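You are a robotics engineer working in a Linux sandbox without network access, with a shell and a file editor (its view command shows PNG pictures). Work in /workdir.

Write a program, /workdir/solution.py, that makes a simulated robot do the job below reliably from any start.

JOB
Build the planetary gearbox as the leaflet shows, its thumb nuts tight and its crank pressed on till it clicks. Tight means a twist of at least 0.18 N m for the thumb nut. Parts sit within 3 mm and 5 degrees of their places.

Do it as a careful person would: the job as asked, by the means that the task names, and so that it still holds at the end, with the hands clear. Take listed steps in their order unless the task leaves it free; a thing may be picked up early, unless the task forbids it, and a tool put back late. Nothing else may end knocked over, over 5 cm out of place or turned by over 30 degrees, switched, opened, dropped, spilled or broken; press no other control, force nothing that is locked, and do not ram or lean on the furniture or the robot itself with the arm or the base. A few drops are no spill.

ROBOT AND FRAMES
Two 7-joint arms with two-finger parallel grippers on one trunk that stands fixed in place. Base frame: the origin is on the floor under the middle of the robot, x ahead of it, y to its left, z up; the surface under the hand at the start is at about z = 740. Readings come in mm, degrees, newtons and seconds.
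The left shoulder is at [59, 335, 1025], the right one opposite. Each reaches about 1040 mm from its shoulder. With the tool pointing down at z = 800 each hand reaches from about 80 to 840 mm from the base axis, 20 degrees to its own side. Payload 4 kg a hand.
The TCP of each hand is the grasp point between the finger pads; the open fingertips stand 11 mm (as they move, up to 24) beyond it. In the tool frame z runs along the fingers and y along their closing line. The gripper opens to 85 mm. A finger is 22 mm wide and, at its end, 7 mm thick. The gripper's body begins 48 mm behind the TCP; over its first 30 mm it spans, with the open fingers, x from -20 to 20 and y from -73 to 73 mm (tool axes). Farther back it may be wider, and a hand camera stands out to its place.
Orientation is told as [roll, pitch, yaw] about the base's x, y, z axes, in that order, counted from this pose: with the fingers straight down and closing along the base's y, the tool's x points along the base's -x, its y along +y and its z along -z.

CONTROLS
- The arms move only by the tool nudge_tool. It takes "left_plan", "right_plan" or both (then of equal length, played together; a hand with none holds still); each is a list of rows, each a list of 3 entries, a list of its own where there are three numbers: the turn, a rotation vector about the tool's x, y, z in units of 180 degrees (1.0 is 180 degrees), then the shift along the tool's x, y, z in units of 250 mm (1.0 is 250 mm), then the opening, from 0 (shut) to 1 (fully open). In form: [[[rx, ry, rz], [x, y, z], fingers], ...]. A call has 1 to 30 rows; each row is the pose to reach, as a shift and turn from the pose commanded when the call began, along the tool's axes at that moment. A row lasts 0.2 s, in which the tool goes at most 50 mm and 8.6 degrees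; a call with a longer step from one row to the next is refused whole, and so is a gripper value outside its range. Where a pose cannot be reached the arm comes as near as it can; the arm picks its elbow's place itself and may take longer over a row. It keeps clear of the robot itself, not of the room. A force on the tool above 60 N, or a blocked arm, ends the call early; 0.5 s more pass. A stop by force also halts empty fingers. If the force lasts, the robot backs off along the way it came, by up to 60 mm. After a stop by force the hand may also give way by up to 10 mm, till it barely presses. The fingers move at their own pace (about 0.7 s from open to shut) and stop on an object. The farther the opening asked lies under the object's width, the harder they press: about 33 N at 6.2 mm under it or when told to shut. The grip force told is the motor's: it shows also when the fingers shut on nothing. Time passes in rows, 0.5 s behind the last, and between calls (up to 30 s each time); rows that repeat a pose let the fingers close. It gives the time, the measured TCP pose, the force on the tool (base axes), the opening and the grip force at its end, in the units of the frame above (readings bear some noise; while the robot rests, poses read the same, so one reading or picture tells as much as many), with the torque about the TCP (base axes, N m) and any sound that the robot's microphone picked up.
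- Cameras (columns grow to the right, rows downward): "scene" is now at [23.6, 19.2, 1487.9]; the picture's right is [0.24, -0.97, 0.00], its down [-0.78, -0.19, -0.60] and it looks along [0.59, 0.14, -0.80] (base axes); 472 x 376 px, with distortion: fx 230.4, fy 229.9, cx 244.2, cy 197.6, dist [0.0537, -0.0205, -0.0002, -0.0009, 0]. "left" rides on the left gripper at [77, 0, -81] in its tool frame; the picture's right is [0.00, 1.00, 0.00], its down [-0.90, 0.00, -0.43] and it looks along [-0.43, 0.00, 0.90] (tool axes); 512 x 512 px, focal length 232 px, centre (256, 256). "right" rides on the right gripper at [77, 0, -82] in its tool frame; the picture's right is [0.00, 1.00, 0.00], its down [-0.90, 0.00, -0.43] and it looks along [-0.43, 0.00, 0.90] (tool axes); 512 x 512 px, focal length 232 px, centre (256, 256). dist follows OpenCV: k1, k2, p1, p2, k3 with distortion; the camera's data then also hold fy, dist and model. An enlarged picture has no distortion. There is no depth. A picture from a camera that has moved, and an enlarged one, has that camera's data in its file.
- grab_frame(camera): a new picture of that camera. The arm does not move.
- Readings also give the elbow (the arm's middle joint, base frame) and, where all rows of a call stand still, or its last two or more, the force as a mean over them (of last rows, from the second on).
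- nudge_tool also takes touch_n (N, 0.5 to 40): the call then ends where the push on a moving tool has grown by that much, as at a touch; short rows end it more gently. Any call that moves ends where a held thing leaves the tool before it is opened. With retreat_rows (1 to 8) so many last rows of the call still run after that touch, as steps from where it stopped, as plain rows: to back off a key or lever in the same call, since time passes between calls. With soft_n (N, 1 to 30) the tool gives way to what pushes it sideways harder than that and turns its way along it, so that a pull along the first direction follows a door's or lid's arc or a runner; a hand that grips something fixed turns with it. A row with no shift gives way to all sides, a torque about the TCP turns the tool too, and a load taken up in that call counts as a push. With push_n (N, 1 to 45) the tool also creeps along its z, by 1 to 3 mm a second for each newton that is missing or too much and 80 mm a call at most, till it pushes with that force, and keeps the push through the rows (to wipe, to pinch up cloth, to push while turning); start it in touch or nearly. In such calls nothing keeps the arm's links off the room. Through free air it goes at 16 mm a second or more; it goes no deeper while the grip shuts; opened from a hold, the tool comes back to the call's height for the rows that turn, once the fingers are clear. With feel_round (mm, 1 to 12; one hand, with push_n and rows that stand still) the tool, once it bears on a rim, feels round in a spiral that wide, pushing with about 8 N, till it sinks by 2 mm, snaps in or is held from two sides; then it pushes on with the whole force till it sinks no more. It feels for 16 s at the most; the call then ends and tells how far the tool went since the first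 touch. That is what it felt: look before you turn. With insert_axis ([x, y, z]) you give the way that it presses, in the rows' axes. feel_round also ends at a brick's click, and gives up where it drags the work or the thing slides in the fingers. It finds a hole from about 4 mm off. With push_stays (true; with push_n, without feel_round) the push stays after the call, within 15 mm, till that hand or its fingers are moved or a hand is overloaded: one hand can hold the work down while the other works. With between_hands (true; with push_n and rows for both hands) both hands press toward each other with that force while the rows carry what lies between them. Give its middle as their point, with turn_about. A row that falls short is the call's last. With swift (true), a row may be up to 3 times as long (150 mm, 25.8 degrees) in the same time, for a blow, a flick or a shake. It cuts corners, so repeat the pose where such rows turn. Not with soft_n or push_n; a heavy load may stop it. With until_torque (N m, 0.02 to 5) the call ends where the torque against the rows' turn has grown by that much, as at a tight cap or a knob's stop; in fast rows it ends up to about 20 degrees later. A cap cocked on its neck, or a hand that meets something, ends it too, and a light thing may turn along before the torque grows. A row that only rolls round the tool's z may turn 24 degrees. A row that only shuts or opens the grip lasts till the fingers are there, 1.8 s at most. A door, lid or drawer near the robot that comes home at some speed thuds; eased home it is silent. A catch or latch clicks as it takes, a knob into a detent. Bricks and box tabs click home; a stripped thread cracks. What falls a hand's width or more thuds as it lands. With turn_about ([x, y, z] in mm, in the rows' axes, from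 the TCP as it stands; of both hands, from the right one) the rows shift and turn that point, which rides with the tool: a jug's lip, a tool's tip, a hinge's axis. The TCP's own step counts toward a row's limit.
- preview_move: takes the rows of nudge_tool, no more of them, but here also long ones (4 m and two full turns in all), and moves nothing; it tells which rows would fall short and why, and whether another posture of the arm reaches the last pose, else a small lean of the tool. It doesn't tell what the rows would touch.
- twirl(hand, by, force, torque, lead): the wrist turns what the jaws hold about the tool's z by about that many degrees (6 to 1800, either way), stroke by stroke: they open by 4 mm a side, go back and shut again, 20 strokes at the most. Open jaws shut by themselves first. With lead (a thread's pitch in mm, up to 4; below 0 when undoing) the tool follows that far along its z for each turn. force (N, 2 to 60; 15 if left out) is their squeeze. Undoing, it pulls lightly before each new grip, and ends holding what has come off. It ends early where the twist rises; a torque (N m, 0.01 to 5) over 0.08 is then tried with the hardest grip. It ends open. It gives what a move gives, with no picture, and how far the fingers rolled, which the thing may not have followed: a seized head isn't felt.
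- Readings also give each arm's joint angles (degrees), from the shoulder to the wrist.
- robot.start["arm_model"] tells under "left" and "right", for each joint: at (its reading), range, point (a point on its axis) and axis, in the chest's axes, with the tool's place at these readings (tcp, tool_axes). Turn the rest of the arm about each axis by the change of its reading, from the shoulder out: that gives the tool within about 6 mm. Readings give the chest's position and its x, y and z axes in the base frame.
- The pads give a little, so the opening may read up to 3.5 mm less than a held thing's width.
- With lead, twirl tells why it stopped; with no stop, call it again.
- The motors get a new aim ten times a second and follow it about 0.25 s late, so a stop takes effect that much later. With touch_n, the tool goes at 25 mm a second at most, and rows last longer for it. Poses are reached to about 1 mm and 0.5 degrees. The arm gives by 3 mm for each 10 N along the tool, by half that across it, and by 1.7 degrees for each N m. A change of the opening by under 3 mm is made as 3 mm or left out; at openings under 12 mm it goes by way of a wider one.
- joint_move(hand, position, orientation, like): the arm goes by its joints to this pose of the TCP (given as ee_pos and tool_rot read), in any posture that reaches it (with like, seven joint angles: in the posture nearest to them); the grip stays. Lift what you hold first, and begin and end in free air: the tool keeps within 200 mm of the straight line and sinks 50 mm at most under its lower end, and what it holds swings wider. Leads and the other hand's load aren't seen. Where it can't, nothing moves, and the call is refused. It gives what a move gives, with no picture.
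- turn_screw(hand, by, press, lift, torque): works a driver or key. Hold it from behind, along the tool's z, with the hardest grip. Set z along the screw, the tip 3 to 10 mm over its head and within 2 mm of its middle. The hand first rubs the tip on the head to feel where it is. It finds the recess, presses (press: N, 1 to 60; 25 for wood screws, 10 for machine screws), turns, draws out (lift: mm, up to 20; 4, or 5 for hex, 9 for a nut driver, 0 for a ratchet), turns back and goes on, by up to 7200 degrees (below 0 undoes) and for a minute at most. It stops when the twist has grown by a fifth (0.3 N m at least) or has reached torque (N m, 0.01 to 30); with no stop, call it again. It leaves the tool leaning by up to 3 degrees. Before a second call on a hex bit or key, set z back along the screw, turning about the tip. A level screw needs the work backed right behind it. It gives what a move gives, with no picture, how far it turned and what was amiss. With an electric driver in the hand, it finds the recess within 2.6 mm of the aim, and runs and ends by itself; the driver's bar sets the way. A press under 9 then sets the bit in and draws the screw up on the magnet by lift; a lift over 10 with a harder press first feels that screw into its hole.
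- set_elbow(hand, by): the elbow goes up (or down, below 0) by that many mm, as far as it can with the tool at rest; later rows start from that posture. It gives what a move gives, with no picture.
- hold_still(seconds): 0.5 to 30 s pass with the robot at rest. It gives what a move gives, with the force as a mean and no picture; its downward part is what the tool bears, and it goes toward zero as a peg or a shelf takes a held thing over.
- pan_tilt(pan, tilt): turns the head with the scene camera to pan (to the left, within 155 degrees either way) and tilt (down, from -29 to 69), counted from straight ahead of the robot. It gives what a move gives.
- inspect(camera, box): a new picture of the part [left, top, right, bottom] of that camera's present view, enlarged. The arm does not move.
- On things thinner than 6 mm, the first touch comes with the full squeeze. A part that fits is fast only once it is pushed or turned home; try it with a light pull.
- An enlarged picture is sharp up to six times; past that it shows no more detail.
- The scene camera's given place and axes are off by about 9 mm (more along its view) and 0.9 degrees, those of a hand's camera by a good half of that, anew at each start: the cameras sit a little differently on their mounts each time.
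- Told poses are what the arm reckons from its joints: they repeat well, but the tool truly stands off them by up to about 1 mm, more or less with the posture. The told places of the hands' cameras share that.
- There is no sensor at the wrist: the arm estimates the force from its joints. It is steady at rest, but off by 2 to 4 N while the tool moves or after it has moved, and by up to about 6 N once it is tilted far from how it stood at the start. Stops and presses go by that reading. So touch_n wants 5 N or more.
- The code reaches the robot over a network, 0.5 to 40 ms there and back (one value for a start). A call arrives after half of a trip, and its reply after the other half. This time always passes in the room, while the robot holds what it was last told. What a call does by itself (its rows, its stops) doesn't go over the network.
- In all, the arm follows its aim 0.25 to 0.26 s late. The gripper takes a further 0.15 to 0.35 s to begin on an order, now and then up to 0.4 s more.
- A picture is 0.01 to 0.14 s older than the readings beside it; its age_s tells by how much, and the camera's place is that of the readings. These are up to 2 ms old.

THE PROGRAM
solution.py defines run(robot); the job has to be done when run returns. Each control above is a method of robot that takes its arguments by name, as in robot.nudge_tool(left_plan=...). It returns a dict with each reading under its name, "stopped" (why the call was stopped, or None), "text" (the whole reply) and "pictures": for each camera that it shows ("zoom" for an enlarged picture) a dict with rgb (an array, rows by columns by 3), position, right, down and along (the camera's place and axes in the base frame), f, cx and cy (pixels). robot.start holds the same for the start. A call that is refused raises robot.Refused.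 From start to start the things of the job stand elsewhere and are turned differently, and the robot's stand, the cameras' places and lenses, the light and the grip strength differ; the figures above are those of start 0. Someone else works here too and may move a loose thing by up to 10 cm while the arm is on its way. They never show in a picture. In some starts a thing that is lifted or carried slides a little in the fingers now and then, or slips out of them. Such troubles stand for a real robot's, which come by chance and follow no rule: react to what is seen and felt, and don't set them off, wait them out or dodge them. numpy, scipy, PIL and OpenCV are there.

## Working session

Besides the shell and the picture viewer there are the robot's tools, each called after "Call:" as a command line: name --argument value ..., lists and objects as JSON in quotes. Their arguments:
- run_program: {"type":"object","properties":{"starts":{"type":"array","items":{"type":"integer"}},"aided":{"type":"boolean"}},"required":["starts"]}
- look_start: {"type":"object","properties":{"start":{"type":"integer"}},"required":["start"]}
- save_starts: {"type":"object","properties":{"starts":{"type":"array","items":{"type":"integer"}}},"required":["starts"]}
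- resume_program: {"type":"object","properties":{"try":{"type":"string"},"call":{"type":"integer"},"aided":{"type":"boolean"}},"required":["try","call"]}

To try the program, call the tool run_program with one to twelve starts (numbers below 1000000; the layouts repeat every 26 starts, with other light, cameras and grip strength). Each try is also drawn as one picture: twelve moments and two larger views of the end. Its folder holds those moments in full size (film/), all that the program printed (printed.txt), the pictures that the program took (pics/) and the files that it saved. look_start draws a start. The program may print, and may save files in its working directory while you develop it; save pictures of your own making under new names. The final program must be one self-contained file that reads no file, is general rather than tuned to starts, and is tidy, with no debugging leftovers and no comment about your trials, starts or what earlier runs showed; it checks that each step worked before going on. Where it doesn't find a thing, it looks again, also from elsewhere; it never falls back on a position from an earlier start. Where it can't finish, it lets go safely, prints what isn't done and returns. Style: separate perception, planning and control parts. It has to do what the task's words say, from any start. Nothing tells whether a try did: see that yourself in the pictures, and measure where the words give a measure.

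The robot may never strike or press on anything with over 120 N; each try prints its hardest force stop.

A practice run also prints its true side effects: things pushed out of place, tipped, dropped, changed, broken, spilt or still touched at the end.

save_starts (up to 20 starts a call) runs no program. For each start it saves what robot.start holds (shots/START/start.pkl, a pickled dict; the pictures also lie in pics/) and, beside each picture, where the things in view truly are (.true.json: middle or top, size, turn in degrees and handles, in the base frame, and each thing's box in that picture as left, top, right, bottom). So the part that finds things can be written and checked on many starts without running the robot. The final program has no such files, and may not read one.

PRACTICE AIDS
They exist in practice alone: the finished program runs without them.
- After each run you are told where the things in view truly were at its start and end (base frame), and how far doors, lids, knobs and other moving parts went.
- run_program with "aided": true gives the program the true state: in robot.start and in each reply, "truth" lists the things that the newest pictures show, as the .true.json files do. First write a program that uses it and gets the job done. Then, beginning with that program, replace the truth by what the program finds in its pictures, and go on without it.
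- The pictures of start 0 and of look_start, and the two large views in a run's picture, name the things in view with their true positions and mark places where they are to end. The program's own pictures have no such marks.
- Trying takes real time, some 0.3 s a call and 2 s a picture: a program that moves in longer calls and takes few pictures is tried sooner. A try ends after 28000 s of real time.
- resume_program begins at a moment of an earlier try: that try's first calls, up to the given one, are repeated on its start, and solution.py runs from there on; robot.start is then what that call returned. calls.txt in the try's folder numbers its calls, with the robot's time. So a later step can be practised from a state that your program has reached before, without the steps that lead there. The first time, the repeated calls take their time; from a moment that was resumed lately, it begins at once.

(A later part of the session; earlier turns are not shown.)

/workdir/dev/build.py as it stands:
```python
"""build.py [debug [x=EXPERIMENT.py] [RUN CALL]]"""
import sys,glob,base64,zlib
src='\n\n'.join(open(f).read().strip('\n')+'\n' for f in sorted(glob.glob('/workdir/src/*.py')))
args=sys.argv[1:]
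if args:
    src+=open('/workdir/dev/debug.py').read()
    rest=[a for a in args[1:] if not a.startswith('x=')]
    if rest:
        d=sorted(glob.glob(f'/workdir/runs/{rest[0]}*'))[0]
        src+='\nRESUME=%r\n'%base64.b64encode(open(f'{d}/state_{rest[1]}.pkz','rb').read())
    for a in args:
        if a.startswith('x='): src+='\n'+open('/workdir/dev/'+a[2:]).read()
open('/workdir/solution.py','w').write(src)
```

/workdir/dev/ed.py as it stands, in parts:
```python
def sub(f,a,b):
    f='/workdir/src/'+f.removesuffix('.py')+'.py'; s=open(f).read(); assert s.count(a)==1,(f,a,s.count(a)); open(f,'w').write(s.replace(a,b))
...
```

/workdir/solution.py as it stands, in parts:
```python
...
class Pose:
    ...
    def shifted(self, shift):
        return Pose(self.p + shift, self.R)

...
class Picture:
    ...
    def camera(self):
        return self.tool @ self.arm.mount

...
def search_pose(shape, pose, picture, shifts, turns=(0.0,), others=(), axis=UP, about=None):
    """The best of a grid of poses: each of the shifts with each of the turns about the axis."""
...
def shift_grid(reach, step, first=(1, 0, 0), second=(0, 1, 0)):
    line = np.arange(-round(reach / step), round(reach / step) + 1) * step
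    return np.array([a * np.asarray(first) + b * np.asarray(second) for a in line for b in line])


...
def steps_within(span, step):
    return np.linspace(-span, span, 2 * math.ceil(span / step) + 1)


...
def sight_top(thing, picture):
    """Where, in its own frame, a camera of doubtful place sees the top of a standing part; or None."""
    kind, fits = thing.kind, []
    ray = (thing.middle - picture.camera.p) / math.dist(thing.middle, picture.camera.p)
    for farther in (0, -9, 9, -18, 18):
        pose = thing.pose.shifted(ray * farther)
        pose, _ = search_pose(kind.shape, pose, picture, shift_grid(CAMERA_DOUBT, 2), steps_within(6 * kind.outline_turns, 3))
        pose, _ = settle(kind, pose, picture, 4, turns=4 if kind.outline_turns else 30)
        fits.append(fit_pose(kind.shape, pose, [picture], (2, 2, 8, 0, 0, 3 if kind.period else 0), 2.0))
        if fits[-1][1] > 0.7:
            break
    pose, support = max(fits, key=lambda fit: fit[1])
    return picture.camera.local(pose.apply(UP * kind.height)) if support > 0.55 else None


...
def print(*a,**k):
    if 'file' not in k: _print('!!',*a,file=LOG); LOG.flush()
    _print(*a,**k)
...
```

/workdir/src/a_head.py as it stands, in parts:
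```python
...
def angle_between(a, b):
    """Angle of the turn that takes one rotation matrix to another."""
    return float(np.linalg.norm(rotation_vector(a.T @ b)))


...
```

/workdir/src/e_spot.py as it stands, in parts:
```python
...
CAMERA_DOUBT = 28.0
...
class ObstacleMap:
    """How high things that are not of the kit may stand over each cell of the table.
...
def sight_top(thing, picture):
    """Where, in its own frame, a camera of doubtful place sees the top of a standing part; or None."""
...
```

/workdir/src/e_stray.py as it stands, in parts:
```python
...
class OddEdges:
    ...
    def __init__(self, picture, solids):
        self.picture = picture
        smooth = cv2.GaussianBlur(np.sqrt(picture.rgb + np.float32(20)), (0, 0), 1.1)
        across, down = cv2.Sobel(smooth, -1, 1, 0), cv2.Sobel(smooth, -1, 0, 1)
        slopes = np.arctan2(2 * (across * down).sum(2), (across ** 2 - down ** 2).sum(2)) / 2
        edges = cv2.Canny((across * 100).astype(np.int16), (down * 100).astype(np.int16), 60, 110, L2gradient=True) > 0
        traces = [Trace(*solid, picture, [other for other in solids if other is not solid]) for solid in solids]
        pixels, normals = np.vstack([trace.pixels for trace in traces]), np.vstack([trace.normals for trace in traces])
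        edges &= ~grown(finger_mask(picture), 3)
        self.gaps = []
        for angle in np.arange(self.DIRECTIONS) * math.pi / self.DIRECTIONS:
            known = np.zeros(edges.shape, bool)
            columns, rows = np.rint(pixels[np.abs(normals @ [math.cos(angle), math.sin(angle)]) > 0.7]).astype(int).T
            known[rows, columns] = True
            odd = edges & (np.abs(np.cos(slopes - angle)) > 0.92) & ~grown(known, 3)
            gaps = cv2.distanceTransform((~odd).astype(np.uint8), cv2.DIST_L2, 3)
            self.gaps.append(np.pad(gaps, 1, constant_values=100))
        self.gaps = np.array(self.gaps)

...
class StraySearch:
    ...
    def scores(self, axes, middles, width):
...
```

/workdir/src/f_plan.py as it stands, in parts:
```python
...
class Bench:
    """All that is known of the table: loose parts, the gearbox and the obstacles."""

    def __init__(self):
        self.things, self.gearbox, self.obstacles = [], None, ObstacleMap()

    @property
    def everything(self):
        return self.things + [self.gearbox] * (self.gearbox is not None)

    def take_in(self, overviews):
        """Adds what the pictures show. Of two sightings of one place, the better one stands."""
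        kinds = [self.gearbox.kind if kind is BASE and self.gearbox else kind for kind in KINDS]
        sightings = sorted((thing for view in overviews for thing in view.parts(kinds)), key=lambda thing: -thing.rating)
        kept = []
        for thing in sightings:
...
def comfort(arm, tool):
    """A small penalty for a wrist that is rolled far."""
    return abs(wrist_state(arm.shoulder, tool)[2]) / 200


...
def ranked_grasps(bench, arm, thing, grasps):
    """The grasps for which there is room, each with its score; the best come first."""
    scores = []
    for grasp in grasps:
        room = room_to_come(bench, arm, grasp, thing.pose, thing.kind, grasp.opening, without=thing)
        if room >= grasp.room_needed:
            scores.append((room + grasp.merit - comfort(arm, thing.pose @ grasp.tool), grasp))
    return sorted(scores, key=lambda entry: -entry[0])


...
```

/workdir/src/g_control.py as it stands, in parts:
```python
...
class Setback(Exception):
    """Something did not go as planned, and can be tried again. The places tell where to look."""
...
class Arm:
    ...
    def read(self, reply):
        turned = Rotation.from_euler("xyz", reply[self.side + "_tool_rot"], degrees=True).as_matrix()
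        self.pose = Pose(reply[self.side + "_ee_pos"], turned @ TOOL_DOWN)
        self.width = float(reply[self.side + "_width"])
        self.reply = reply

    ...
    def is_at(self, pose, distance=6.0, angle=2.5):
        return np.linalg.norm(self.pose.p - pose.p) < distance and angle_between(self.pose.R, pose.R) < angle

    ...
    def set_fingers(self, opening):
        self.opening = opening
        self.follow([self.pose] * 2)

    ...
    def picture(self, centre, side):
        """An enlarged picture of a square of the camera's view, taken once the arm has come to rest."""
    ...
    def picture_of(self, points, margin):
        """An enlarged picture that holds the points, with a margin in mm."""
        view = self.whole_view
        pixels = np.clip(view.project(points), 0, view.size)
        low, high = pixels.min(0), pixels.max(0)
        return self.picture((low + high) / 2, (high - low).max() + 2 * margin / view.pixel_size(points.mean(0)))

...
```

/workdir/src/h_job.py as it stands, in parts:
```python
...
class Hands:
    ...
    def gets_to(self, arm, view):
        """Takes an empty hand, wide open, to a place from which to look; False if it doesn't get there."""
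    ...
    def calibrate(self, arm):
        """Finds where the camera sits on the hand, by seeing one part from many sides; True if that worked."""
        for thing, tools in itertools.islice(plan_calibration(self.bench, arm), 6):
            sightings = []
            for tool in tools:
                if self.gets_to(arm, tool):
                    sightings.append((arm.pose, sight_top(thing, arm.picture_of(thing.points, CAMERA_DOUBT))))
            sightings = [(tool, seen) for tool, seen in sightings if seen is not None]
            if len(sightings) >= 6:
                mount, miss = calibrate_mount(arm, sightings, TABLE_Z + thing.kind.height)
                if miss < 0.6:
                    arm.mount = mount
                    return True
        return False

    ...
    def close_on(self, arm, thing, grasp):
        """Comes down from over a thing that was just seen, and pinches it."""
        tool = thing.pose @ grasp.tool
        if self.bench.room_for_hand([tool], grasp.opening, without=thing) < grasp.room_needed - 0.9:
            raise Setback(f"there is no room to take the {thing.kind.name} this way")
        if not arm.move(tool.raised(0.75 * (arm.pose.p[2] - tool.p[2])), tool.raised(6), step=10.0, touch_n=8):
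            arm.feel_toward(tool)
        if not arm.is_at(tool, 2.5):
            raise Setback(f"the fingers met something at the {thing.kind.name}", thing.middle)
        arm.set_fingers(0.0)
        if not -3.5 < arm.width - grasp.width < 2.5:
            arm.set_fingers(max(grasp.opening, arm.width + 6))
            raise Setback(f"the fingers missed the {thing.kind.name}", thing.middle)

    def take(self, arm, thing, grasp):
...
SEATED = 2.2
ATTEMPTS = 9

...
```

```bash
cd /workdir && python3 - <<'EOF'
exec(open('dev/ed.py').read())
sub('src/h_job.py','''            sightings = []
            for tool in tools:
                if self.gets_to(arm, tool):
                    sightings.append((arm.pose, sight_top(thing, arm.picture_of(thing.points, CAMERA_DOUBT))))
            sightings = [(tool, seen) for tool, seen in sightings if seen is not None]
''','''            pictures = [arm.picture_of(thing.points, CAMERA_DOUBT) for tool in tools if self.gets_to(arm, tool)]
            sightings = [(picture.tool, sight_top(thing, picture)) for picture in pictures]
            sightings = [(tool, seen) for tool, seen in sightings if seen is not None]
''')
sub('src/e_stray.py','self.gaps.append(np.pad(gaps, 1, constant_values=100))','self.gaps.append(np.pad(np.minimum(gaps, 100), 1, constant_values=100))')
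EOF
cat dev/ed.py; grep -n "STEP ring" -A14 runs/040_start42/log.txt | cut -c1-220 | tail -70
```

```text
def sub(f,a,b):
    f='/workdir/src/'+f.removesuffix('.py')+'.py'; s=open(f).read(); assert s.count(a)==1,(f,a,s.count(a)); open(f,'w').write(s.replace(a,b))
def between(f,a,b,new):
    f='/workdir/src/'+f.removesuffix('.py')+'.py'; s=open(f).read(); assert s.count(a)==1,(f,a,s.count(a)); i=s.index(a); j=s.index(b,i); open(f,'w').write(s[:i]+new+s[j:])
332:STEP ring gear call 445 clock 917.4 cpu 271
333-  take left ring gear [470.94 339.61 740.  ] yaw 66.3 lean 0.0 tilt 0 wrist [425.  31.  13.]
334-   fit #117 ring gear [472.03 338.28 740.  ] yaw 66.4 lean 0.0 sup 0.67 d [-0.11 -0.13  0.  ] [0. 0. 0.]
335-     fingers 0 -> 28.8 at [478.4 282.3 779.1] force [-0.9, -0.5, -0.7]
336-     fingers 0 -> 0.0 at [516.2 242.8 877.7] force [-0.4, -0.4, -3.2]
337-!! DROP ring gear [488. 278. 878.] 51
338-!! ring gear: the ring gear slipped out of the fingers
339-  bench: bearing 787,132 l0 r0.48; bridge 683,395 l0 r0.85; crank 639,-289 l90 r0.94; gearbox 584,158 l0 r1.00; spacer 473,-145 l0 r0.63; spacer 675,-207 l0 r0.56; spacer 616,-232 l0 r0.51; spacer 563,-323 l0 r0.38; 
340-   fit #119 group [575.46 157.66 739.03] yaw -90.7 lean 0.3 sup 0.70 d [-0.07  0.42 -0.97] [ 0.2 -0.2  0. ]
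341-   fit #119 group [575.46 157.66 739.03] yaw -90.6 lean 0.3 sup 0.71 d [0. 0. 0.] [-0.  0.  0.]
342-   onpin #120 ring gear sup 0.20 d [ 0.13 -0.04 -1.06] [-0.1 -0.6  1.4]
343-   fit #121 group [575.35 157.59 738.95] yaw -90.7 lean 0.4 sup 0.67 d [ 0.04  0.07 -0.09] [0.3 0.1 0. ]
344-   fit #121 group [575.35 157.59 738.95] yaw -90.6 lean 0.4 sup 0.67 d [0. 0. 0.] [-0.  -0.   0.1]
345-   onpin #122 ring gear sup 0.21 d [-0.34  0.04  0.8 ] [ 0.5  0.7 -7.2]
346-   fit #123 group [575.44 157.66 739.05] yaw -90.8 lean 0.4 sup 0.68 d [-0.   -0.49  0.1 ] [-0.4  0.2 -0.1]
--
356:STEP ring gear call 486 clock 1018.1 cpu 339
357-  take left ring gear [487.38 201.83 794.73] yaw 74.4 lean 90.7 tilt 36 wrist [448.  47.  65.]
358-   fit #128 ring gear [486.56 202.39 794.73] yaw 74.3 lean 90.7 sup 0.61 d [-0.81  1.76  0.  ] [-0.   0.  -0.1]
359-     stop stopped in row 5 (left hand): touch [518.5 264.2 853.2] [0.0, -1.1, -3.4] w 40.5 {}
360-!! ring gear: the fingers met something at the ring gear
361-  bench: bearing 787,132 l0 r0.48; bridge 683,395 l0 r0.85; crank 639,-289 l90 r0.94; gearbox 584,158 l0 r1.00; ring gear 475,211 l91 r1.00; spacer 473,-145 l0 r0.63; spacer 675,-207 l0 r0.56; spacer 616,-232 l0 r0.5
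362:STEP ring gear call 494 clock 1065.8 cpu 354
363-  take left ring gear [486.56 202.39 794.73] yaw 74.3 lean 90.7 tilt 36 wrist [448.  47.  65.]
364-   fit #130 ring gear [486.79 202.31 794.73] yaw 74.3 lean 90.7 sup 0.61 d [0.22 1.12 0.  ] [-0.  0. -0.]
365-     stop stopped in row 5 (left hand): touch [518.  263.4 854. ] [0.5, -0.6, -1.6] w 40.7 {}
366-!! ring gear: the fingers met something at the ring gear
367-  bench: bearing 787,132 l0 r0.48; bridge 683,395 l0 r0.85; crank 639,-289 l90 r0.94; gearbox 584,158 l0 r1.00; ring gear 475,211 l91 r1.00; spacer 442,186 l90 r0.41; spacer 473,-145 l0 r0.63; spacer 675,-207 l0 r0.5
368:STEP ring gear call 501 clock 1094.5 cpu 368
369-  take left ring gear [486.79 202.31 794.73] yaw 74.3 lean 90.7 tilt 36 wrist [448.  47.  65.]
370-   fit #132 ring gear [484.67 200.64 794.73] yaw 73.8 lean 90.7 sup 0.60 d [-0.92  0.73  0.  ] [ 0.   0.  -0.5]
371-     stop stopped in row 5 (left hand): touch [517.1 261.7 853.1] [-0.3, -1.3, -1.7] w 40.7 {}
372-!! ring gear: the fingers met something at the ring gear
373-  bench: bearing 787,132 l0 r0.48; bridge 683,395 l0 r0.85; crank 639,-289 l90 r0.94; gearbox 584,158 l0 r1.00; ring gear 473,210 l91 r1.00; spacer 444,184 l90 r0.35; spacer 473,-145 l0 r0.63; spacer 675,-207 l0 r0.5
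374:STEP ring gear call 509 clock 1123.5 cpu 385
375-  take left ring gear [484.67 200.64 794.73] yaw 73.8 lean 90.7 tilt 36 wrist [448.  47.  65.]
376-   fit #134 ring gear [484.77 200.52 794.73] yaw 73.4 lean 90.7 sup 0.61 d [0.1  1.08 0.  ] [ 0.  -0.  -0.4]
377-     stop stopped in row 5 (left hand): touch [517.6 262.1 853.6] [-0.8, -0.7, -0.7] w 40.5 {}
378-!! ring gear: the fingers met something at the ring gear
379-  bench: bearing 787,132 l0 r0.48; bridge 683,395 l0 r0.85; crank 639,-289 l90 r0.94; gearbox 584,157 l0 r1.00; ring gear 473,210 l91 r1.00; spacer 444,182 l90 r0.36; spacer 473,-145 l0 r0.63; spacer 675,-207 l0 r0.5
380:STEP ring gear call 517 clock 1154.0 cpu 401
381-  take left ring gear [484.77 200.52 794.73] yaw 73.4 lean 90.7 tilt 36 wrist [449.  47.  65.]
382-   fit #136 ring gear [484.93 200.23 794.73] yaw 73.5 lean 90.7 sup 0.61 d [0.16 0.91 0.  ] [-0.   0.   0.1]
383-     stop stopped in row 5 (left hand): touch [517.2 261.5 853.3] [-0.9, -0.5, -2.0] w 40.7 {}
384-!! ring gear: the fingers met something at the ring gear
385-  bench: bearing 787,132 l0 r0.48; bridge 683,395 l0 r0.85; crank 639,-289 l90 r0.94; gearbox 584,157 l0 r1.00; ring gear 474,209 l91 r1.00; spacer 445,180 l0 r0.31; spacer 473,-145 l0 r0.63; spacer 675,-207 l0 r0.56
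386:STEP ring gear call 525 clock 1184.4 cpu 419
387-  take left ring gear [484.93 200.23 794.73] yaw 73.5 lean 90.7 tilt 36 wrist [449.  47.  65.]
388-   fit #138 ring gear [484.49 200.17 794.73] yaw 73.4 lean 90.7 sup 0.60 d [-0.44  1.15  0.  ] [ 0.   0.  -0.1]
389-     stop stopped in row 5 (left hand): touch [517.1 262.6 852.4] [-1.4, -0.6, -2.0] w 40.7 {}
390-!! ring gear: the fingers met something at the ring gear
391-  bench: bearing 787,132 l0 r0.48; bridge 683,395 l0 r0.85; crank 639,-289 l90 r0.94; gearbox 584,157 l0 r1.00; ring gear 473,209 l91 r1.00; spacer 445,180 l0 r0.31; spacer 473,-145 l0 r0.63; spacer 675,-207 l0 r0.56
392:STEP ring gear call 533 clock 1216.8 cpu 437
393-  take left ring gear [484.49 200.17 794.73] yaw 73.4 lean 90.7 tilt 36 wrist [449.  47.  65.]
394-   fit #140 ring gear [484.34 200.03 794.73] yaw 73.3 lean 90.7 sup 0.60 d [-0.15  1.06  0.  ] [ 0.   0.  -0.1]
395-     stop stopped in row 5 (left hand): touch [517.2 261.4 853.2] [-0.8, -0.8, -1.6] w 40.7 {}
396-!! ring gear: the fingers met something at the ring gear
397-  bench: bearing 787,132 l0 r0.48; bridge 683,395 l0 r0.85; crank 639,-289 l90 r0.94; gearbox 584,157 l0 r1.00; ring gear 473,209 l91 r1.00; spacer 445,180 l0 r0.31; spacer 473,-145 l0 r0.63; spacer 675,-207 l0 r0.56
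398:STEP ring gear call 540 clock 1248.2 cpu 458
399-  take left ring gear [484.34 200.03 794.73] yaw 73.3 lean 90.7 tilt 36 wrist [449.  47.  65.]
400-   fit #142 ring gear [484.32 199.73 794.73] yaw 73.2 lean 90.7 sup 0.61 d [-0.02  0.9   0.  ] [ 0.   0.  -0.1]
401-     stop stopped in row 5 (left hand): touch [517.4 261.4 853.5] [-0.7, -0.1, -1.0] w 41.6 {}
402-!! ring gear: the fingers met something at the ring gear
403-!! Stopped, because the fingers met something at the ring gear. Not done: ring gear, spacer 1, spacer 2, spacer 3, bridge, upper bearing, thumb nut 1, thumb nut 2, thumb nut 3, crank.
404-END cpu 463Traceback (most recent call last):
  File "<stdin>", line 2, in <module>
  File "<string>", line 2, in sub
FileNotFoundError: [Errno 2] No such file or directory: '/workdir/src/src/h_job.py'
```

```bash
cd /workdir && python3 - <<'EOF'
exec(open('dev/ed.py').read())
sub('h_job','''            sightings = []
            for tool in tools:
                if self.gets_to(arm, tool):
                    sightings.append((arm.pose, sight_top(thing, arm.picture_of(thing.points, CAMERA_DOUBT))))
            sightings = [(tool, seen) for tool, seen in sightings if seen is not None]
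''','''            pictures = [arm.picture_of(thing.points, CAMERA_DOUBT) for tool in tools if self.gets_to(arm, tool)]
            sightings = [(picture.tool, sight_top(thing, picture)) for picture in pictures]
            sightings = [(tool, seen) for tool, seen in sightings if seen is not None]
''')
sub('e_stray','self.gaps.append(np.pad(gaps, 1, constant_values=100))','self.gaps.append(np.pad(np.minimum(gaps, 100), 1, constant_values=100))')
sub('a_head','''    @property
    def yaw(self):''','''    def is_near(self, other, distance, angle):
        return math.dist(self.p, other.p) < distance and angle_between(self.R, other.R) < angle

    @property
    def yaw(self):''')
sub('g_control','return np.linalg.norm(self.pose.p - pose.p) < distance and angle_between(self.pose.R, pose.R) < angle','return self.pose.is_near(pose, distance, angle)')
sub('f_plan','''    return in_range and is_clear \\
        and not any(math.dist(tool.p, missed.p) < 40 and angle_between(tool.R, missed.R) < 25 for missed in arm.missed)
''','''    return in_range and is_clear and not any(tool.is_near(missed, 40, 25) for missed in arm.missed)
''')
sub('f_plan','''    """All that is known of the table: loose parts, the gearbox and the obstacles."""

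    def __init__(self):
        self.things, self.gearbox, self.obstacles = [], None, ObstacleMap()
''','''    """All that is known of the table: loose parts, the gearbox, the obstacles, and tool poses at which a grasp failed."""

    def __init__(self):
        self.things, self.gearbox, self.obstacles, self.failed = [], None, ObstacleMap(), []
''')
sub('f_plan','''            scores.append((room + grasp.merit - comfort(arm, thing.pose @ grasp.tool), grasp))
''','''            tool = thing.pose @ grasp.tool
            failures = sum(tool.is_near(failed, 12, 25) for failed in bench.failed)
            scores.append((room + grasp.merit - comfort(arm, tool) - 8 * failures, grasp))
''')
sub('h_job','''        if not arm.is_at(tool, 2.5):
            raise Setback(f"the fingers met''','''        if not arm.is_at(tool, 2.5):
            self.bench.failed.append(tool)
            raise Setback(f"the fingers met''')
sub('h_job','''            arm.set_fingers(max(grasp.opening, arm.width + 6))
            raise''','''            arm.set_fingers(max(grasp.opening, arm.width + 6))
            self.bench.failed.append(tool)
            raise''')
sub('h_job','ATTEMPTS = 9','ATTEMPTS = 12')
EOF
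ls runs/040_start42/state_* | head -40 | tr '\n' ' '; grep -n "fingers missed\|fingers met" runs/03[3-9]*/log.txt runs/040*/log.txt | grep -v 040_start42 | cut -c1-150
```

```text
runs/040_start42/state_122.pkz runs/040_start42/state_144.pkz runs/040_start42/state_167.pkz runs/040_start42/state_188.pkz runs/040_start42/state_227.pkz runs/040_start42/state_258.pkz runs/040_start42/state_294.pkz runs/040_start42/state_316.pkz runs/040_start42/state_357.pkz runs/040_start42/state_398.pkz runs/040_start42/state_422.pkz runs/040_start42/state_445.pkz runs/040_start42/state_486.pkz runs/040_start42/state_494.pkz runs/040_start42/state_501.pkz runs/040_start42/state_509.pkz runs/040_start42/state_517.pkz runs/040_start42/state_525.pkz runs/040_start42/state_533.pkz runs/040_start42/state_540.pkz runs/040_start42/state_81.pkz runs/035_start29/log.txt:74:!! bush 1: the fingers missed the bush
runs/035_start32/log.txt:87:!! bush 1: the fingers missed the bush
runs/037_start63/log.txt:192:!! sun gear: the fingers missed the sun gear
runs/037_start64/log.txt:112:!! planet gear 1: the fingers missed the planet gear
runs/040_start41/log.txt:405:!! ring gear: the fingers missed the ring gear
runs/040_start43/log.txt:259:!! lower bearing: the fingers missed the bearing
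```

```bash
cd /workdir && python3 dev/build.py debug 040_start42 486 && tail -c 300 solution.py | head -c 100; grep -c "" solution.py
```

```text
KiKOOdkBEZkRGNgRFFMqJIRhTJiCKNe0Qzf0ZGFGX8EzIiIzKiSEYUyYgiGVEkI4o0ASOa6TMyoigTMSEjMiIjimBEkYwokhFFMq2674
```

Call:
resume_program --try "040_start42" --call 486

```text
start 42: the program ran to its end; ended at 2859 s after 514 calls; force stops 0; side effects: none; picture: runs/041_start42/film.png
truly, at the start (base frame, mm): gearbox base middle [583.0, 157.0, 772.0], turned -91.0 degrees; large bearing middle [604.0, 35.0, 744.0], turned 173.0 degrees; large bearing middle [787.0, 131.0, 744.0], turned 85.0 degrees; planet carrier middle [460.0, 560.0, 758.0], turned -70.0 degrees; brass bush middle [765.0, 88.0, 751.0], turned 124.0 degrees; planet gear middle [553.0, -35.0, 750.0], turned 102.0 degrees; brass bush middle [644.0, -139.0, 751.0], turned -21.0 degrees; planet gear middle [588.0, -146.0, 750.0], turned -86.0 degrees; brass bush middle [543.0, 42.0, 751.0], turned 78.0 degrees; planet gear middle [435.0, -249.0, 750.0], turned -162.0 degrees; sun gear middle [408.0, -46.0, 764.0], turned 46.0 degrees; ring gear middle [472.0, 330.0, 754.0], turned -173.0 degrees; spacer middle [676.0, -205.0, 746.0], turned -135.0 degrees; spacer middle [618.0, -231.0, 746.0], turned -180.0 degrees; spacer middle [474.0, -144.0, 746.0], turned -179.0 degrees; top bridge middle [709.0, 391.0, 744.0], turned -67.0 degrees
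truly, at the end (base frame, mm): gearbox base middle [583.0, 159.0, 772.0], turned -94.0 degrees; large bearing middle [575.0, 159.0, 754.0], turned -31.0 degrees; large bearing middle [575.0, 159.0, 797.0], turned -84.0 degrees; planet carrier middle [568.0, 160.0, 769.0], turned -93.0 degrees; brass bush middle [591.0, 184.0, 774.0], turned 104.0 degrees; planet gear middle [588.0, 133.0, 775.0], turned 101.0 degrees; brass bush middle [545.0, 161.0, 774.0], turned 5.0 degrees; planet gear middle [545.0, 161.0, 775.0], turned -50.0 degrees; brass bush middle [589.0, 133.0, 774.0], turned 89.0 degrees; planet gear middle [592.0, 184.0, 775.0], turned -79.0 degrees; sun gear middle [575.0, 159.0, 787.0], turned 87.0 degrees; ring gear middle [571.0, 153.0, 763.0], turned 146.0 degrees; spacer middle [540.0, 108.0, 783.0], turned -94.0 degrees; spacer middle [548.0, 215.0, 783.0], turned -124.0 degrees; spacer middle [637.0, 155.0, 783.0], turned -138.0 degrees; top bridge middle [590.0, 158.0, 793.0], turned -94.0 degrees
ring gear: the fingers met something at the ring gear
ring gear: the fingers met something at the ring gear
ring gear: the fingers met something at the ring gear
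ring gear: the fingers met something at the ring gear
ring gear: the ring gear lies otherwise than it seemed
ring gear: the fingers missed the ring gear
The gearbox is built.
```

```bash
cd /workdir && grep -v "fit #\|bench:\|onpin\|held #" runs/041_start42/log.txt | cut -c1-170 | head -60
```

```text
STEP ring gear call 486 clock 1018.1 cpu 2
  take left ring gear [487.38 201.83 794.73] yaw 74.4 lean 90.7 tilt 36 wrist [448.  47.  65.]
     stop stopped in row 5 (left hand): touch [518.4 264.3 853.3] [0.7, -0.2, -3.0] w 40.5 {}
!! ring gear: the fingers met something at the ring gear
STEP ring gear call 495 clock 1039.4 cpu 17
  take left ring gear [486.4  202.45 794.73] yaw 74.3 lean 90.7 tilt 46 wrist [441.  63.  80.]
     stop stopped in row 6 (left hand): touch [438.2 219.  882.1] [0.4, -1.4, -1.8] w 26.0 {}
!! ring gear: the fingers met something at the ring gear
STEP ring gear call 502 clock 1069.2 cpu 34
  take left ring gear [486.03 201.18 794.73] yaw 73.9 lean 90.7 tilt 36 wrist [449.  47.  65.]
     stop stopped in row 5 (left hand): touch [518.8 264.6 852.9] [1.3, -1.6, -1.5] w 40.7 {}
!! ring gear: the fingers met something at the ring gear
STEP ring gear call 510 clock 1103.6 cpu 54
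  take left ring gear [486.15 202.55 794.73] yaw 74.3 lean 90.7 tilt 46 wrist [440.  62.  80.]
     stop stopped in row 6 (left hand): touch [437.6 218.2 885.2] [0.1, -0.4, -1.7] w 25.5 {}
!! ring gear: the fingers met something at the ring gear
STEP ring gear call 517 clock 1135.3 cpu 73
  take left ring gear [485.73 201.5  794.73] yaw 74.2 lean 90.7 tilt 36 wrist [448.  47.  65.]
!! STRAY ring gear [9, 10, 11] [504.03 211.08 794.48] yaw -34.7 lean 89.8
!! ring gear: the ring gear lies otherwise than it seemed
!! STRAY ring gear [18, 19, 20] [503.99 211.2  794.14] yaw -145.2 lean 90.9
STEP ring gear call 554 clock 1269.5 cpu 191
  take left ring gear [503.99 211.2  794.14] yaw -145.2 lean 90.9 tilt 46 wrist [360.  44.  11.]
     fingers 0 -> 0.0 at [526.1 269.1 808.5] force [-0.1, -0.3, -2.2]
     fingers 25 -> 24.9 at [526.1 269.1 808.6] force [-0.1, -0.4, -2.1]
!! ring gear: the fingers missed the ring gear
!! STRAY ring gear [29, 30, 31] [496.83 186.07 758.11] yaw -12.5 lean 28.4
STEP ring gear call 589 clock 1406.6 cpu 280
  take left ring gear [496.83 186.07 758.11] yaw -12.5 lean 28.4 tilt 13 wrist [387.  20. -37.]
     fingers 0 -> 12.8 at [459.9 156.  800.5] force [-0.8, -0.2, -0.4]
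  set down [402.27   1.87 740.  ] yaw -103.7 lean 0.0 wrist [456.  42. -49.]
     miss [-0.16 -0.45  2.22] rows 6 {'touch_n': 6} force [-2.2, -1.1, 4.5] t 1461.1
     fingers 25 -> 24.9 at [359.2  23.9 779.2] force [-2.0, -0.9, -0.1]
  take left ring gear [402.08   1.48 740.  ] yaw -103.7 lean 0.0 tilt 0 wrist [482.  38.   7.]
     fingers 0 -> 28.8 at [363.3 -40.2 780.3] force [-0.7, -1.7, 0.3]
   lowered True [-0.19 -0.2   0.01] [-0.6, 0.4, 1.6]
     fingers 36 -> 35.6 at [547.3 109.2 788.9] force [-0.9, -0.8, -1.6]
STEP spacer 1 call 625 clock 1507.8 cpu 302
  take left spacer [ 472.6  -144.96  740.  ] yaw 0.0 lean 0.0 tilt 0 wrist [631.  58.  -4.]
     fingers 0 -> 14.7 at [ 474.1 -144.3  767. ] force [-1.0, -0.9, 0.1]
     miss [0.11 0.15 2.49] rows 15 {'touch_n': 8} force [-1.7, -0.9, 2.5] t 1546.8
   lowered True [0.11 0.15 1.09] [-0.8, -1.0, -0.2]
     fingers 22 -> 22.4 at [637.2 157.  803.8] force [-0.9, -0.9, -1.0]
STEP spacer 2 call 648 clock 1562.7 cpu 332
  take right spacer [ 616.33 -232.21  740.  ] yaw 0.0 lean 0.0 tilt 0 wrist [567.  48.  -2.]
     fingers 0 -> 14.7 at [ 617.6 -231.1  767.2] force [2.3, -0.4, -0.8]
  set down [410.  40. 740.] yaw 30.0 lean 0.0 wrist [514.  41.  -9.]
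     stop stopped in row 6 (right hand): touch [410.   39.5 767.4] [-1.0, -0.9, 0.1] w 14.7 {}
     fingers 27 -> 26.4 at [410.   39.5 767.4] force [-1.0, -0.8, -0.4]
  take left spacer [410.04  40.11 740.  ] yaw 30.0 lean 0.0 tilt 0 wrist [457.  34.   2.]
     fingers 0 -> 14.7 at [412.   39.6 767.3] force [-0.6, 0.4, -0.1]
     miss [ 0.19 -0.4   2.32] rows 15 {'touch_n': 8} force [-0.9, -0.1, 3.0] t 1639.4
   lowered True [ 0.29 -0.4   0.82] [-1.5, -0.4, 2.2]
     fingers 22 -> 21.6 at [545.4 211.5 803.9] force [-1.5, -0.8, -0.8]
STEP spacer 3 call 688 clock 1650.6 cpu 350
  take right spacer [ 674.68 -206.84  740.  ] yaw 0.0 lean 0.0 tilt 0 wrist [629.  58.  -4.]
     fingers 0 -> 14.7 at [ 675.4 -204.8  767.5] force [0.5, -0.8, -0.6]
  set down [410.  40. 740.] yaw 30.0 lean 0.0 wrist [510.  40.  -8.]
     stop stopped in row 5 (right hand): touch [410.1  39.1 767.7] [-1.7, -0.7, -0.2] w 14.7 {}
     fingers 27 -> 26.8 at [410.1  39.1 767.7] force [-1.7, -0.5, -0.8]
```

```bash
cd /workdir && python3 dev/build.py && cp solution.py /tmp/solution_042.py && python3 - <<'EOF'
import ast,re
s=open('solution.py').read()
print(len(s.split('\n')),'lines; longest',max(map(len,s.split('\n'))))
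t=ast.parse(s)
names=[n.name for n in ast.walk(t) if isinstance(n,(ast.FunctionDef,ast.ClassDef))]
for n in t.body:
    if isinstance(n,ast.Assign):
        for x in ast.walk(n.targets[0]):
            if isinstance(x,ast.Name): names.append(x.id)
for n in set(names):
    if len(re.findall(r'\b'+n+r'\b',s))<2: print('unused',n)
for m in ('contextlib','copy','functools','itertools','math','re','cv2','ndimage','optimize'):
    print(m,len(re.findall(r'\b'+m+r'\.',s)),end='; ')
print()
print([l for l in s.split('\n') if re.search(r'(?i)\b(trial|debug|start \d|run \d|open\(|pickle|truth)',l)])
print([l for l in s.split('\n') if '#' in l and not l.strip().startswith('# ==')])
EOF
cat src/c_kit.py
```

```text
2555 lines; longest 126
unused __call__
unused __matmul__
unused run
contextlib 2; copy 1; functools 1; itertools 7; math 48; re 1; cv2 41; ndimage 4; optimize 1; 
[]
['# Geometry', '# Shapes: solids with a distance field and with edges that a camera can see', "# The kit and the hand. Each part's origin is on its axis, at its underside.", "# Perception: pictures, and fitting a shape's edges to them", '# Perception: the table, the parts that lie on it, and what else stands there', '# Perception: a part that has fallen on or against the gearbox, and may lie there any way', '# Planning: what lies where, what an arm can reach, grasps and routes', '# Control: one arm with its gripper and its camera', '# Control: getting about, looking, taking and setting down', '    # ---- getting about ----', '    # ---- looking ----', '    # ---- handling ----', '# The job']


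# ======================================================================================
# The kit and the hand. Each part's origin is on its axis, at its underside.
# ======================================================================================

POST_ANGLES, POST_CIRCLE = (90, 210, 330), 62.0
PIN_ANGLES, PIN_CIRCLE = (30, 150, 270), 30.0
PLATE_TOP, THREAD_PITCH = 10.0, 1.0
CRANK_ARM, CRANK_CAP = 36.0, 13.9


def tube(outer, inner, height, chamfer=0.5, lead_in=0.5, bottom=0.0):
    return [(inner + lead_in, bottom), (outer - chamfer, bottom), (outer, bottom + chamfer), (outer, height - chamfer),
            (outer - chamfer, height), (inner + lead_in, height), (inner, height - lead_in), (inner, bottom + lead_in)]


def pin(radius, bottom, top, tip):
    return [(0, bottom), (radius, bottom), (radius, top - 1.6), (tip, top), (0, top)]


def around(radius, angles):
    return [radius * heading(angle)[:2] for angle in angles]


def gear_teeth(bottom, top):
    return Prism(toothed_outline([(12.1, 2.0), (13.4, 2.2), (15.0, 2.05), (17.2, 0.66)], 12), bottom, top)


def base_shape():
    corners = ((1, 1, 0), (-1, 1, 90), (-1, -1, 180), (1, -1, 270))
    plate = np.vstack([circle(12, 64 * x, 8 + 60 * y, start, start + 90, 7) for x, y, start in corners])
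    shaft = [(0, PLATE_TOP), (5.9, PLATE_TOP), (5.9, 15.9), (5.0, 16.7), (3.9, 16.7), (3.9, 38.6), (2.7, 40.3), (0, 40.3)]
    posts = [Lathe(pin(2.85, PLATE_TOP, 64.2, 1.9), at) for at in around(POST_CIRCLE, POST_ANGLES)]
    return Shape([Prism(plate, 0, PLATE_TOP), Lathe(shaft), *posts], 0.8)


def bearing_shape():
    seals = [(circle(radius), z) for radius in (8.0, 12.17) for z in (0, 8)]
    return Shape([Lathe(tube(14, 6.1, 8))], 0.6, seals)


def carrier_shape():
    arm = np.vstack([[(10, -8.85)], circle(8.85, PIN_CIRCLE, 0, -90, 90, 9), [(10, 8.85)]])
    return Shape([Lathe([(6.7, 0), (18.7, 0), (18.7, 11), (6.7, 11)])]
                 + [Prism(turned_outline(arm, angle), 0, 10.6) for angle in PIN_ANGLES]
                 + [Lathe(pin(3.8, 10.6, 35, 2.65), at) for at in around(PIN_CIRCLE, PIN_ANGLES)], 0.8)


def bush_shape():
    flange = [(4.1, 0), (9, 0), (9, 1.2), (8.7, 1.5)]
    sleeve = [(6, 1.5), (6, 21.2), (5.55, 21.7), (4.4, 21.7), (4.1, 21.3)]
    return Shape([Lathe(flange + sleeve)], 0.5)


def planet_shape():
    tapered_ends = Prism(toothed_outline([(12.1, 1.25), (16.3, 0.25)], 12), 0, 2.3, [circle(7.1)])
    return Shape([Lathe(tube(10.5, 6.15, 21.3)), tapered_ends, gear_teeth(2.3, 10.1)], 0.6)


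def sun_hexagon():
    return [Prism(circle(5.35, count=6), 39.9, 47.6), Prism(circle(4.15, count=6), 47.6, 49)]


def sun_shape():
    steps = [(0, 0), (11.2, 0), (11.2, 19), (9, 19), (9, 23.5), (5.7, 23.5), (5.7, 39.9), (0, 39.9)]
    return Shape([Lathe(steps), gear_teeth(4.1, 11.4), *sun_hexagon()], 0.6, clarity=0.76)


def ring_shape():
    gaps = turned_outline(toothed_outline([(42.6, 2.85), (47.8, 0.75)], 36), 5)
    lugs = [Lathe([(3.25, 0), (9, 0), (9, 26.9), (3.25, 26.9)], at) for at in around(POST_CIRCLE, POST_ANGLES)]
    return Shape([Prism(circle(55.1, count=180), 16, 26.9, [gaps]), *lugs], 1.2, clarity=0.76)


def spacer_shape():
    return Shape([Lathe(tube(7.5, 3.25, 12, lead_in=1.0))], 0.5)


def bridge_shape():
    arm = [(16, -7), (56, -7), (56, 7), (16, 7)]
    hub = [(7.1, 0), (19, 0), (19, 7.5), (15, 7.5), (14.2, 6.5), (14.2, 3), (7.1, 3)]
    eyes = [Lathe([(3.3, 0), (9.5, 0), (9.5, 7.2), (3.3, 7.2)], at) for at in around(POST_CIRCLE, POST_ANGLES)]
    return Shape([Lathe(hub), *(Prism(turned_outline(arm, angle), 0, 7.2) for angle in POST_ANGLES), *eyes], 1.0)


def nut_shape():
    knurl = np.vstack([turned_outline([(13, 0), 11.9 * heading(7.5)[:2]], 15 * i) for i in range(24)])
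    collar = [(3.3, 1), (4.3, 0), (7.1, 0), (7.5, 0.5), (7.5, 4.1), (3.3, 4.1)]
    return Shape([Prism(knurl, 4.1, 14.5, [circle(3.3)]), Lathe(collar)], 0.6)


def crank_shape():
    arm = np.vstack([[(7, -6.2)], circle(6.2, CRANK_ARM, 0, -90, 90, 13), [(7, 6.2)]])
    hub = Prism(circle(9.9), 0, 11, [circle(6.3, count=6)])
    cap = Lathe([(0, 11), (9.9, 11), (9.9, CRANK_CAP), (0, CRANK_CAP)])
    handle = Lathe([(0, 9.8), (5.5, 9.8), (6.75, 12), (6.75, 29.6), (5.5, 31.8), (0, 31.8)], (CRANK_ARM, 0))
    return Shape([hub, cap, Prism(arm, 0, 9.8), handle], 0.6, [(circle(9.9), 10.8)], clarity=0.68)


class Grip:
    """A place to pinch a part: a point of it, how far the fingertips may pass that point, and the closing line.

    With no closing line given, any line across the part's axis will do.
    """

    def __init__(self, point, depth, width, closing=None):
        self.point, self.depth, self.width, self.closing = np.asarray(point, float), depth, width, closing


def arm_grips(angles, radius, height, depth, width, across=90):
    return [Grip(radius * heading(a) + height * UP, depth, width, heading(a + across)) for a in angles]


def end_grip(length, depth):
    return Grip(UP * length / 2, depth, length, UP)


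class Kind:
    """A kind of part.

    period: the turn after which it looks the same; None where it is round.
    tumbles: the turns about its x axis that lead from standing upright to its other ways of lying.
    droops: for some of these, how far its x axis then slopes down.
    """

    def __init__(self, name, shape, colours, period, grips, tumbles=(), spare_grips=(), droops=()):
        self.name, self.shape, self.colours, self.period = name, shape, colours.split(), period
        self.grips, self.spare_grips, self.tumbles, self.droops = grips, list(spare_grips), tumbles, dict(droops)
        self.radius = float(np.hypot(*shape.points[:, :2].T).max())
        self.height = float(shape.points[:, 2].max())
        self.outline_turns = (period or 0) > 60

    def tumbled(self, tumble, yaw):
        """The part's axes in one of its ways of lying."""
        return turn(UP, yaw) @ turn((0, 1, 0), self.droops.get(tumble, 0)) @ turn((1, 0, 0), tumble)

    def at_rest(self, axes):
        """The axes turned by the least that lets the part lie still on a level."""
        spins = range(0, 360, self.period) if self.outline_turns else [90 - bearing_of(axes[2])]
        ups = [axes @ (self.tumbled(tumble, 0) @ turn(UP, spin))[2] for tumble in (0, *self.tumbles) for spin in spins]
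        return turn_to_vertical(max(ups, key=lambda up: up[2])) @ axes

    def resting(self, axes, spot, level=TABLE_Z):
        """The pose with these axes in which the part lies on a level with its middle over a spot."""
        x, y = np.subtract(spot[:2], (axes @ self.shape.middle)[:2])
        return Pose([x, y, level - (self.shape.points @ axes[2]).min()], axes)


BASE = Kind("base", base_shape(), "grey", 360,
            [Grip((0, 0, 30), 10, 7.8)] + [Grip((*at, 61), 3, 5.7) for at in around(POST_CIRCLE, POST_ANGLES)])
BEARING = Kind("bearing", bearing_shape(), "blue steel", None, [Grip((0, 0, 5.8), 4, 28)], (90,), [end_grip(8, 5)])
CARRIER = Kind("carrier", carrier_shape(), "teal", 120, arm_grips(PIN_ANGLES, 29, 7, 5, 18), (-102.5, 180),
               [Grip((*at, 26), 6, 7.6) for at in around(PIN_CIRCLE, PIN_ANGLES)])
BUSH = Kind("bush", bush_shape(), "yellow", None, [Grip((0, 0, 16), 8, 12)], (98, 180),
            [Grip((0, 0, 0.7), 6, 18), end_grip(21.7, 4)])
PLANET = Kind("planet gear", planet_shape(), "orange", 30, [Grip((0, 0, 17.5), 4.5, 21)], (90, 124, 180),
              [Grip((0, 0, 6.2), 6, 33.9), end_grip(21.3, 6)])
SUN = Kind("sun gear", sun_shape(), "yellow", 60, [Grip((0, 0, 33), 7, 11.8)], (108,), [Grip((0, 0, 7.7), 6, 33.9)])
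RING = Kind("ring gear", ring_shape(), "white", 120, arm_grips(POST_ANGLES, 56.7, 23, 7, 28.6, across=0),
            spare_grips=arm_grips([post + side for post in POST_ANGLES for side in (-40, 40)], 48.5, 22, 5, 13.3, across=0))
SPACER = Kind("spacer", spacer_shape(), "steel white", None, [Grip((0, 0, 9), 6, 15)], (90,), [end_grip(12, 5)])
BRIDGE = Kind("bridge", bridge_shape(), "blue", 120, arm_grips(POST_ANGLES, 34, 5.2, 3.5, 14))
NUT = Kind("thumb nut", nut_shape(), "black", 15, [Grip((0, 0, 11), 6, 25.8)], (90, 180),
           [Grip((0, 0, 6.5), 5.5, 25.8), end_grip(14.5, 6)])
CRANK = Kind("crank", crank_shape(), "red", 360, [Grip((0, 0, 9), 6, 19.8, heading(90))], (90, -90, 180),
             [Grip((CRANK_ARM, 0, 24), 5, 13.5), Grip((0, 0, 7), 7, 14, UP)], {90: 5, -90: 5, 180: -22})
KINDS = (BASE, BEARING, CARRIER, BUSH, PLANET, SUN, RING, SPACER, BRIDGE, NUT, CRANK)
SUN_HEXAGON = Shape(sun_hexagon(), 0.3)

WRIST_LENGTH = 309.5


def rectangle(half_width, near, far):
    return [(-half_width, near), (half_width, near), (half_width, far), (-half_width, far)]


FINGER = Shape([Prism(rectangle(11, 0, 7), -38, 0), Prism(rectangle(7.5, 7, 13.5), -40, -6),
                Prism(rectangle(15, 0, 33), -62, -40), Prism(rectangle(20, -8, 45), -80, -62)], 3.0)


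def fingertip(opening):
    """How far the fingertips stand beyond the TCP."""
    return float(np.interp(opening, (20, 30, 40, 50, 70, 85), (24.1, 23.4, 22.4, 20.8, 16.0, 10.6)))


def finger_solids(tool, opening):
    return [(FINGER, tool @ Pose.upright([0, side * opening / 2, fingertip(opening)], 90 - 90 * side)) for side in (1, -1)]


def box_points(low, high, spacing):
    """Points on the faces of a box."""
    lines = [np.linspace(a, b, math.ceil((b - a) / spacing) + 1) for a, b in zip(low, high)]
    points = np.stack(np.meshgrid(*lines), -1).reshape(-1, 3)
    return points[((points == low) | (points == high)).any(1)]


@functools.cache
def hand_points(opening):
    """Points on the fingers, and on the rest of the hand and the wrist, in the tool's frame."""
    side, tip = opening / 2, fingertip(opening)
    finger = np.vstack([box_points((-11, side, tip - 38), (11, side + 7, tip), 3.0),
                        box_points((-7.5, side + 7, tip - 40), (7.5, side + 13.5, tip - 6), 4.0)])
    knuckle = max(side + 33, 60 + opening / 4)
    body = [box_points((-14, -side - 33, tip - 62), (14, side + 33, tip - 42), 6.0),
            box_points((-19, -(side + 33 + knuckle) / 2, -62), (19, (side + 33 + knuckle) / 2, tip - 62), 8.0),
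            box_points((-19, -min(knuckle, 75), -95), (19, min(knuckle, 75), -55), 8.0),
            box_points((-58, -17, -124), (-33, 17, -83), 9.0),
            box_points((65, -16, -118), (99, 16, -83), 9.0),
            box_points((35, -45, -175), (80, 45, -130), 12.0)]
    body += [np.c_[circle(40 if z > -160 else 48, count=20), np.full(20, z)] for z in range(-98, -360, -15)]
    body = np.vstack(body)
    between = (np.abs(body[:, 1]) < side - 3) & (body[:, 2] > -48)
    return np.vstack([finger, finger * [1, -1, 1]]), body[~between]


class Step:
    """One part of the leaflet, and its seat in the base's frame.

    entry: the height of its underside at which it meets the tip of its shaft, pin or post.
    short: how far above its seat the lowering ends, where a thread begins or the fingers can't follow.
    wiggle: how far it may be twisted either way if it sticks.
    """

    def __init__(self, label, kind, spot, height, entry, yaw=0.0, short=0.0, wiggle=0.0):
        self.label, self.kind, self.short, self.wiggle = label, kind, short, wiggle
        self.seat, self.travel = Pose.upright([*spot, height], yaw), entry - height


def steps_at(kind, radius, angles, *heights, **options):
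    return [Step(f"{kind.name} {number}", kind, spot, *heights, **options)
            for number, spot in enumerate(around(radius, angles), 1)]


AXIS = (0.0, 0.0)
LEAFLET = [
    Step("lower bearing", BEARING, AXIS, 10, 40),
    Step("carrier", CARRIER, AXIS, 11.5, 40, wiggle=3),
    *steps_at(BUSH, PIN_CIRCLE, PIN_ANGLES, 22.7, 46.5),
    *steps_at(PLANET, PIN_CIRCLE, PIN_ANGLES, 24.5, 46.5, yaw=15),
    Step("sun gear", SUN, AXIS, 22.7, 40, wiggle=4),
    Step("ring gear", RING, AXIS, 10, 64),
    *steps_at(SPACER, POST_CIRCLE, POST_ANGLES, 37, 64),
    Step("bridge", BRIDGE, AXIS, 49, 72),
    Step("upper bearing", BEARING, AXIS, 53, 72, short=2.2),
    *steps_at(NUT, POST_CIRCLE, POST_ANGLES, 57, 64, short=6.3),
    Step("crank", CRANK, AXIS, 62.6, 72, wiggle=12),
]
CRANK_HOME = 61.3
```

```bash
cd /workdir && awk 'length>124{print FILENAME": "FNR": "$0}' src/*.py; ls -l --time-style=full-iso runs/041_start42 | awk '{print $7,$9}' | sort | sed -n '1,4p;$p'; uptime
```

```text
src/e_spot.py: 326:         pose, _ = search_pose(kind.shape, pose, picture, shift_grid(CAMERA_DOUBT, 2), steps_within(6 * kind.outline_turns, 3))
 
00:00:00.000000000 calls.txt
00:00:00.000000000 film.png
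06:38:45.071561801 solution.py
07:18:05.447229176 film
 07:18:45 up 18:32,  0 users,  load average: 0.15, 0.15, 0.23
```

```bash
cd /workdir && python3 - <<'EOF'
exec(open('dev/ed.py').read())
sub('e_spot','''    ray = (thing.middle - picture.camera.p) / math.dist(thing.middle, picture.camera.p)
''','''    ray = (thing.middle - picture.camera.p) / math.dist(thing.middle, picture.camera.p)
    shifts, turns = shift_grid(CAMERA_DOUBT, 2), steps_within(6 * kind.outline_turns, 3)
''')
sub('e_spot','''        pose = thing.pose.shifted(ray * farther)
        pose, _ = search_pose(kind.shape, pose, picture, shift_grid(CAMERA_DOUBT, 2), steps_within(6 * kind.outline_turns, 3))
''','''        pose, _ = search_pose(kind.shape, thing.pose.shifted(ray * farther), picture, shifts, turns)
''')
EOF
python3 dev/build.py && cp solution.py /tmp/solution_042.py && python3 -c "import solution" && awk 'length>124' solution.py | wc -l
```

```text
0
```

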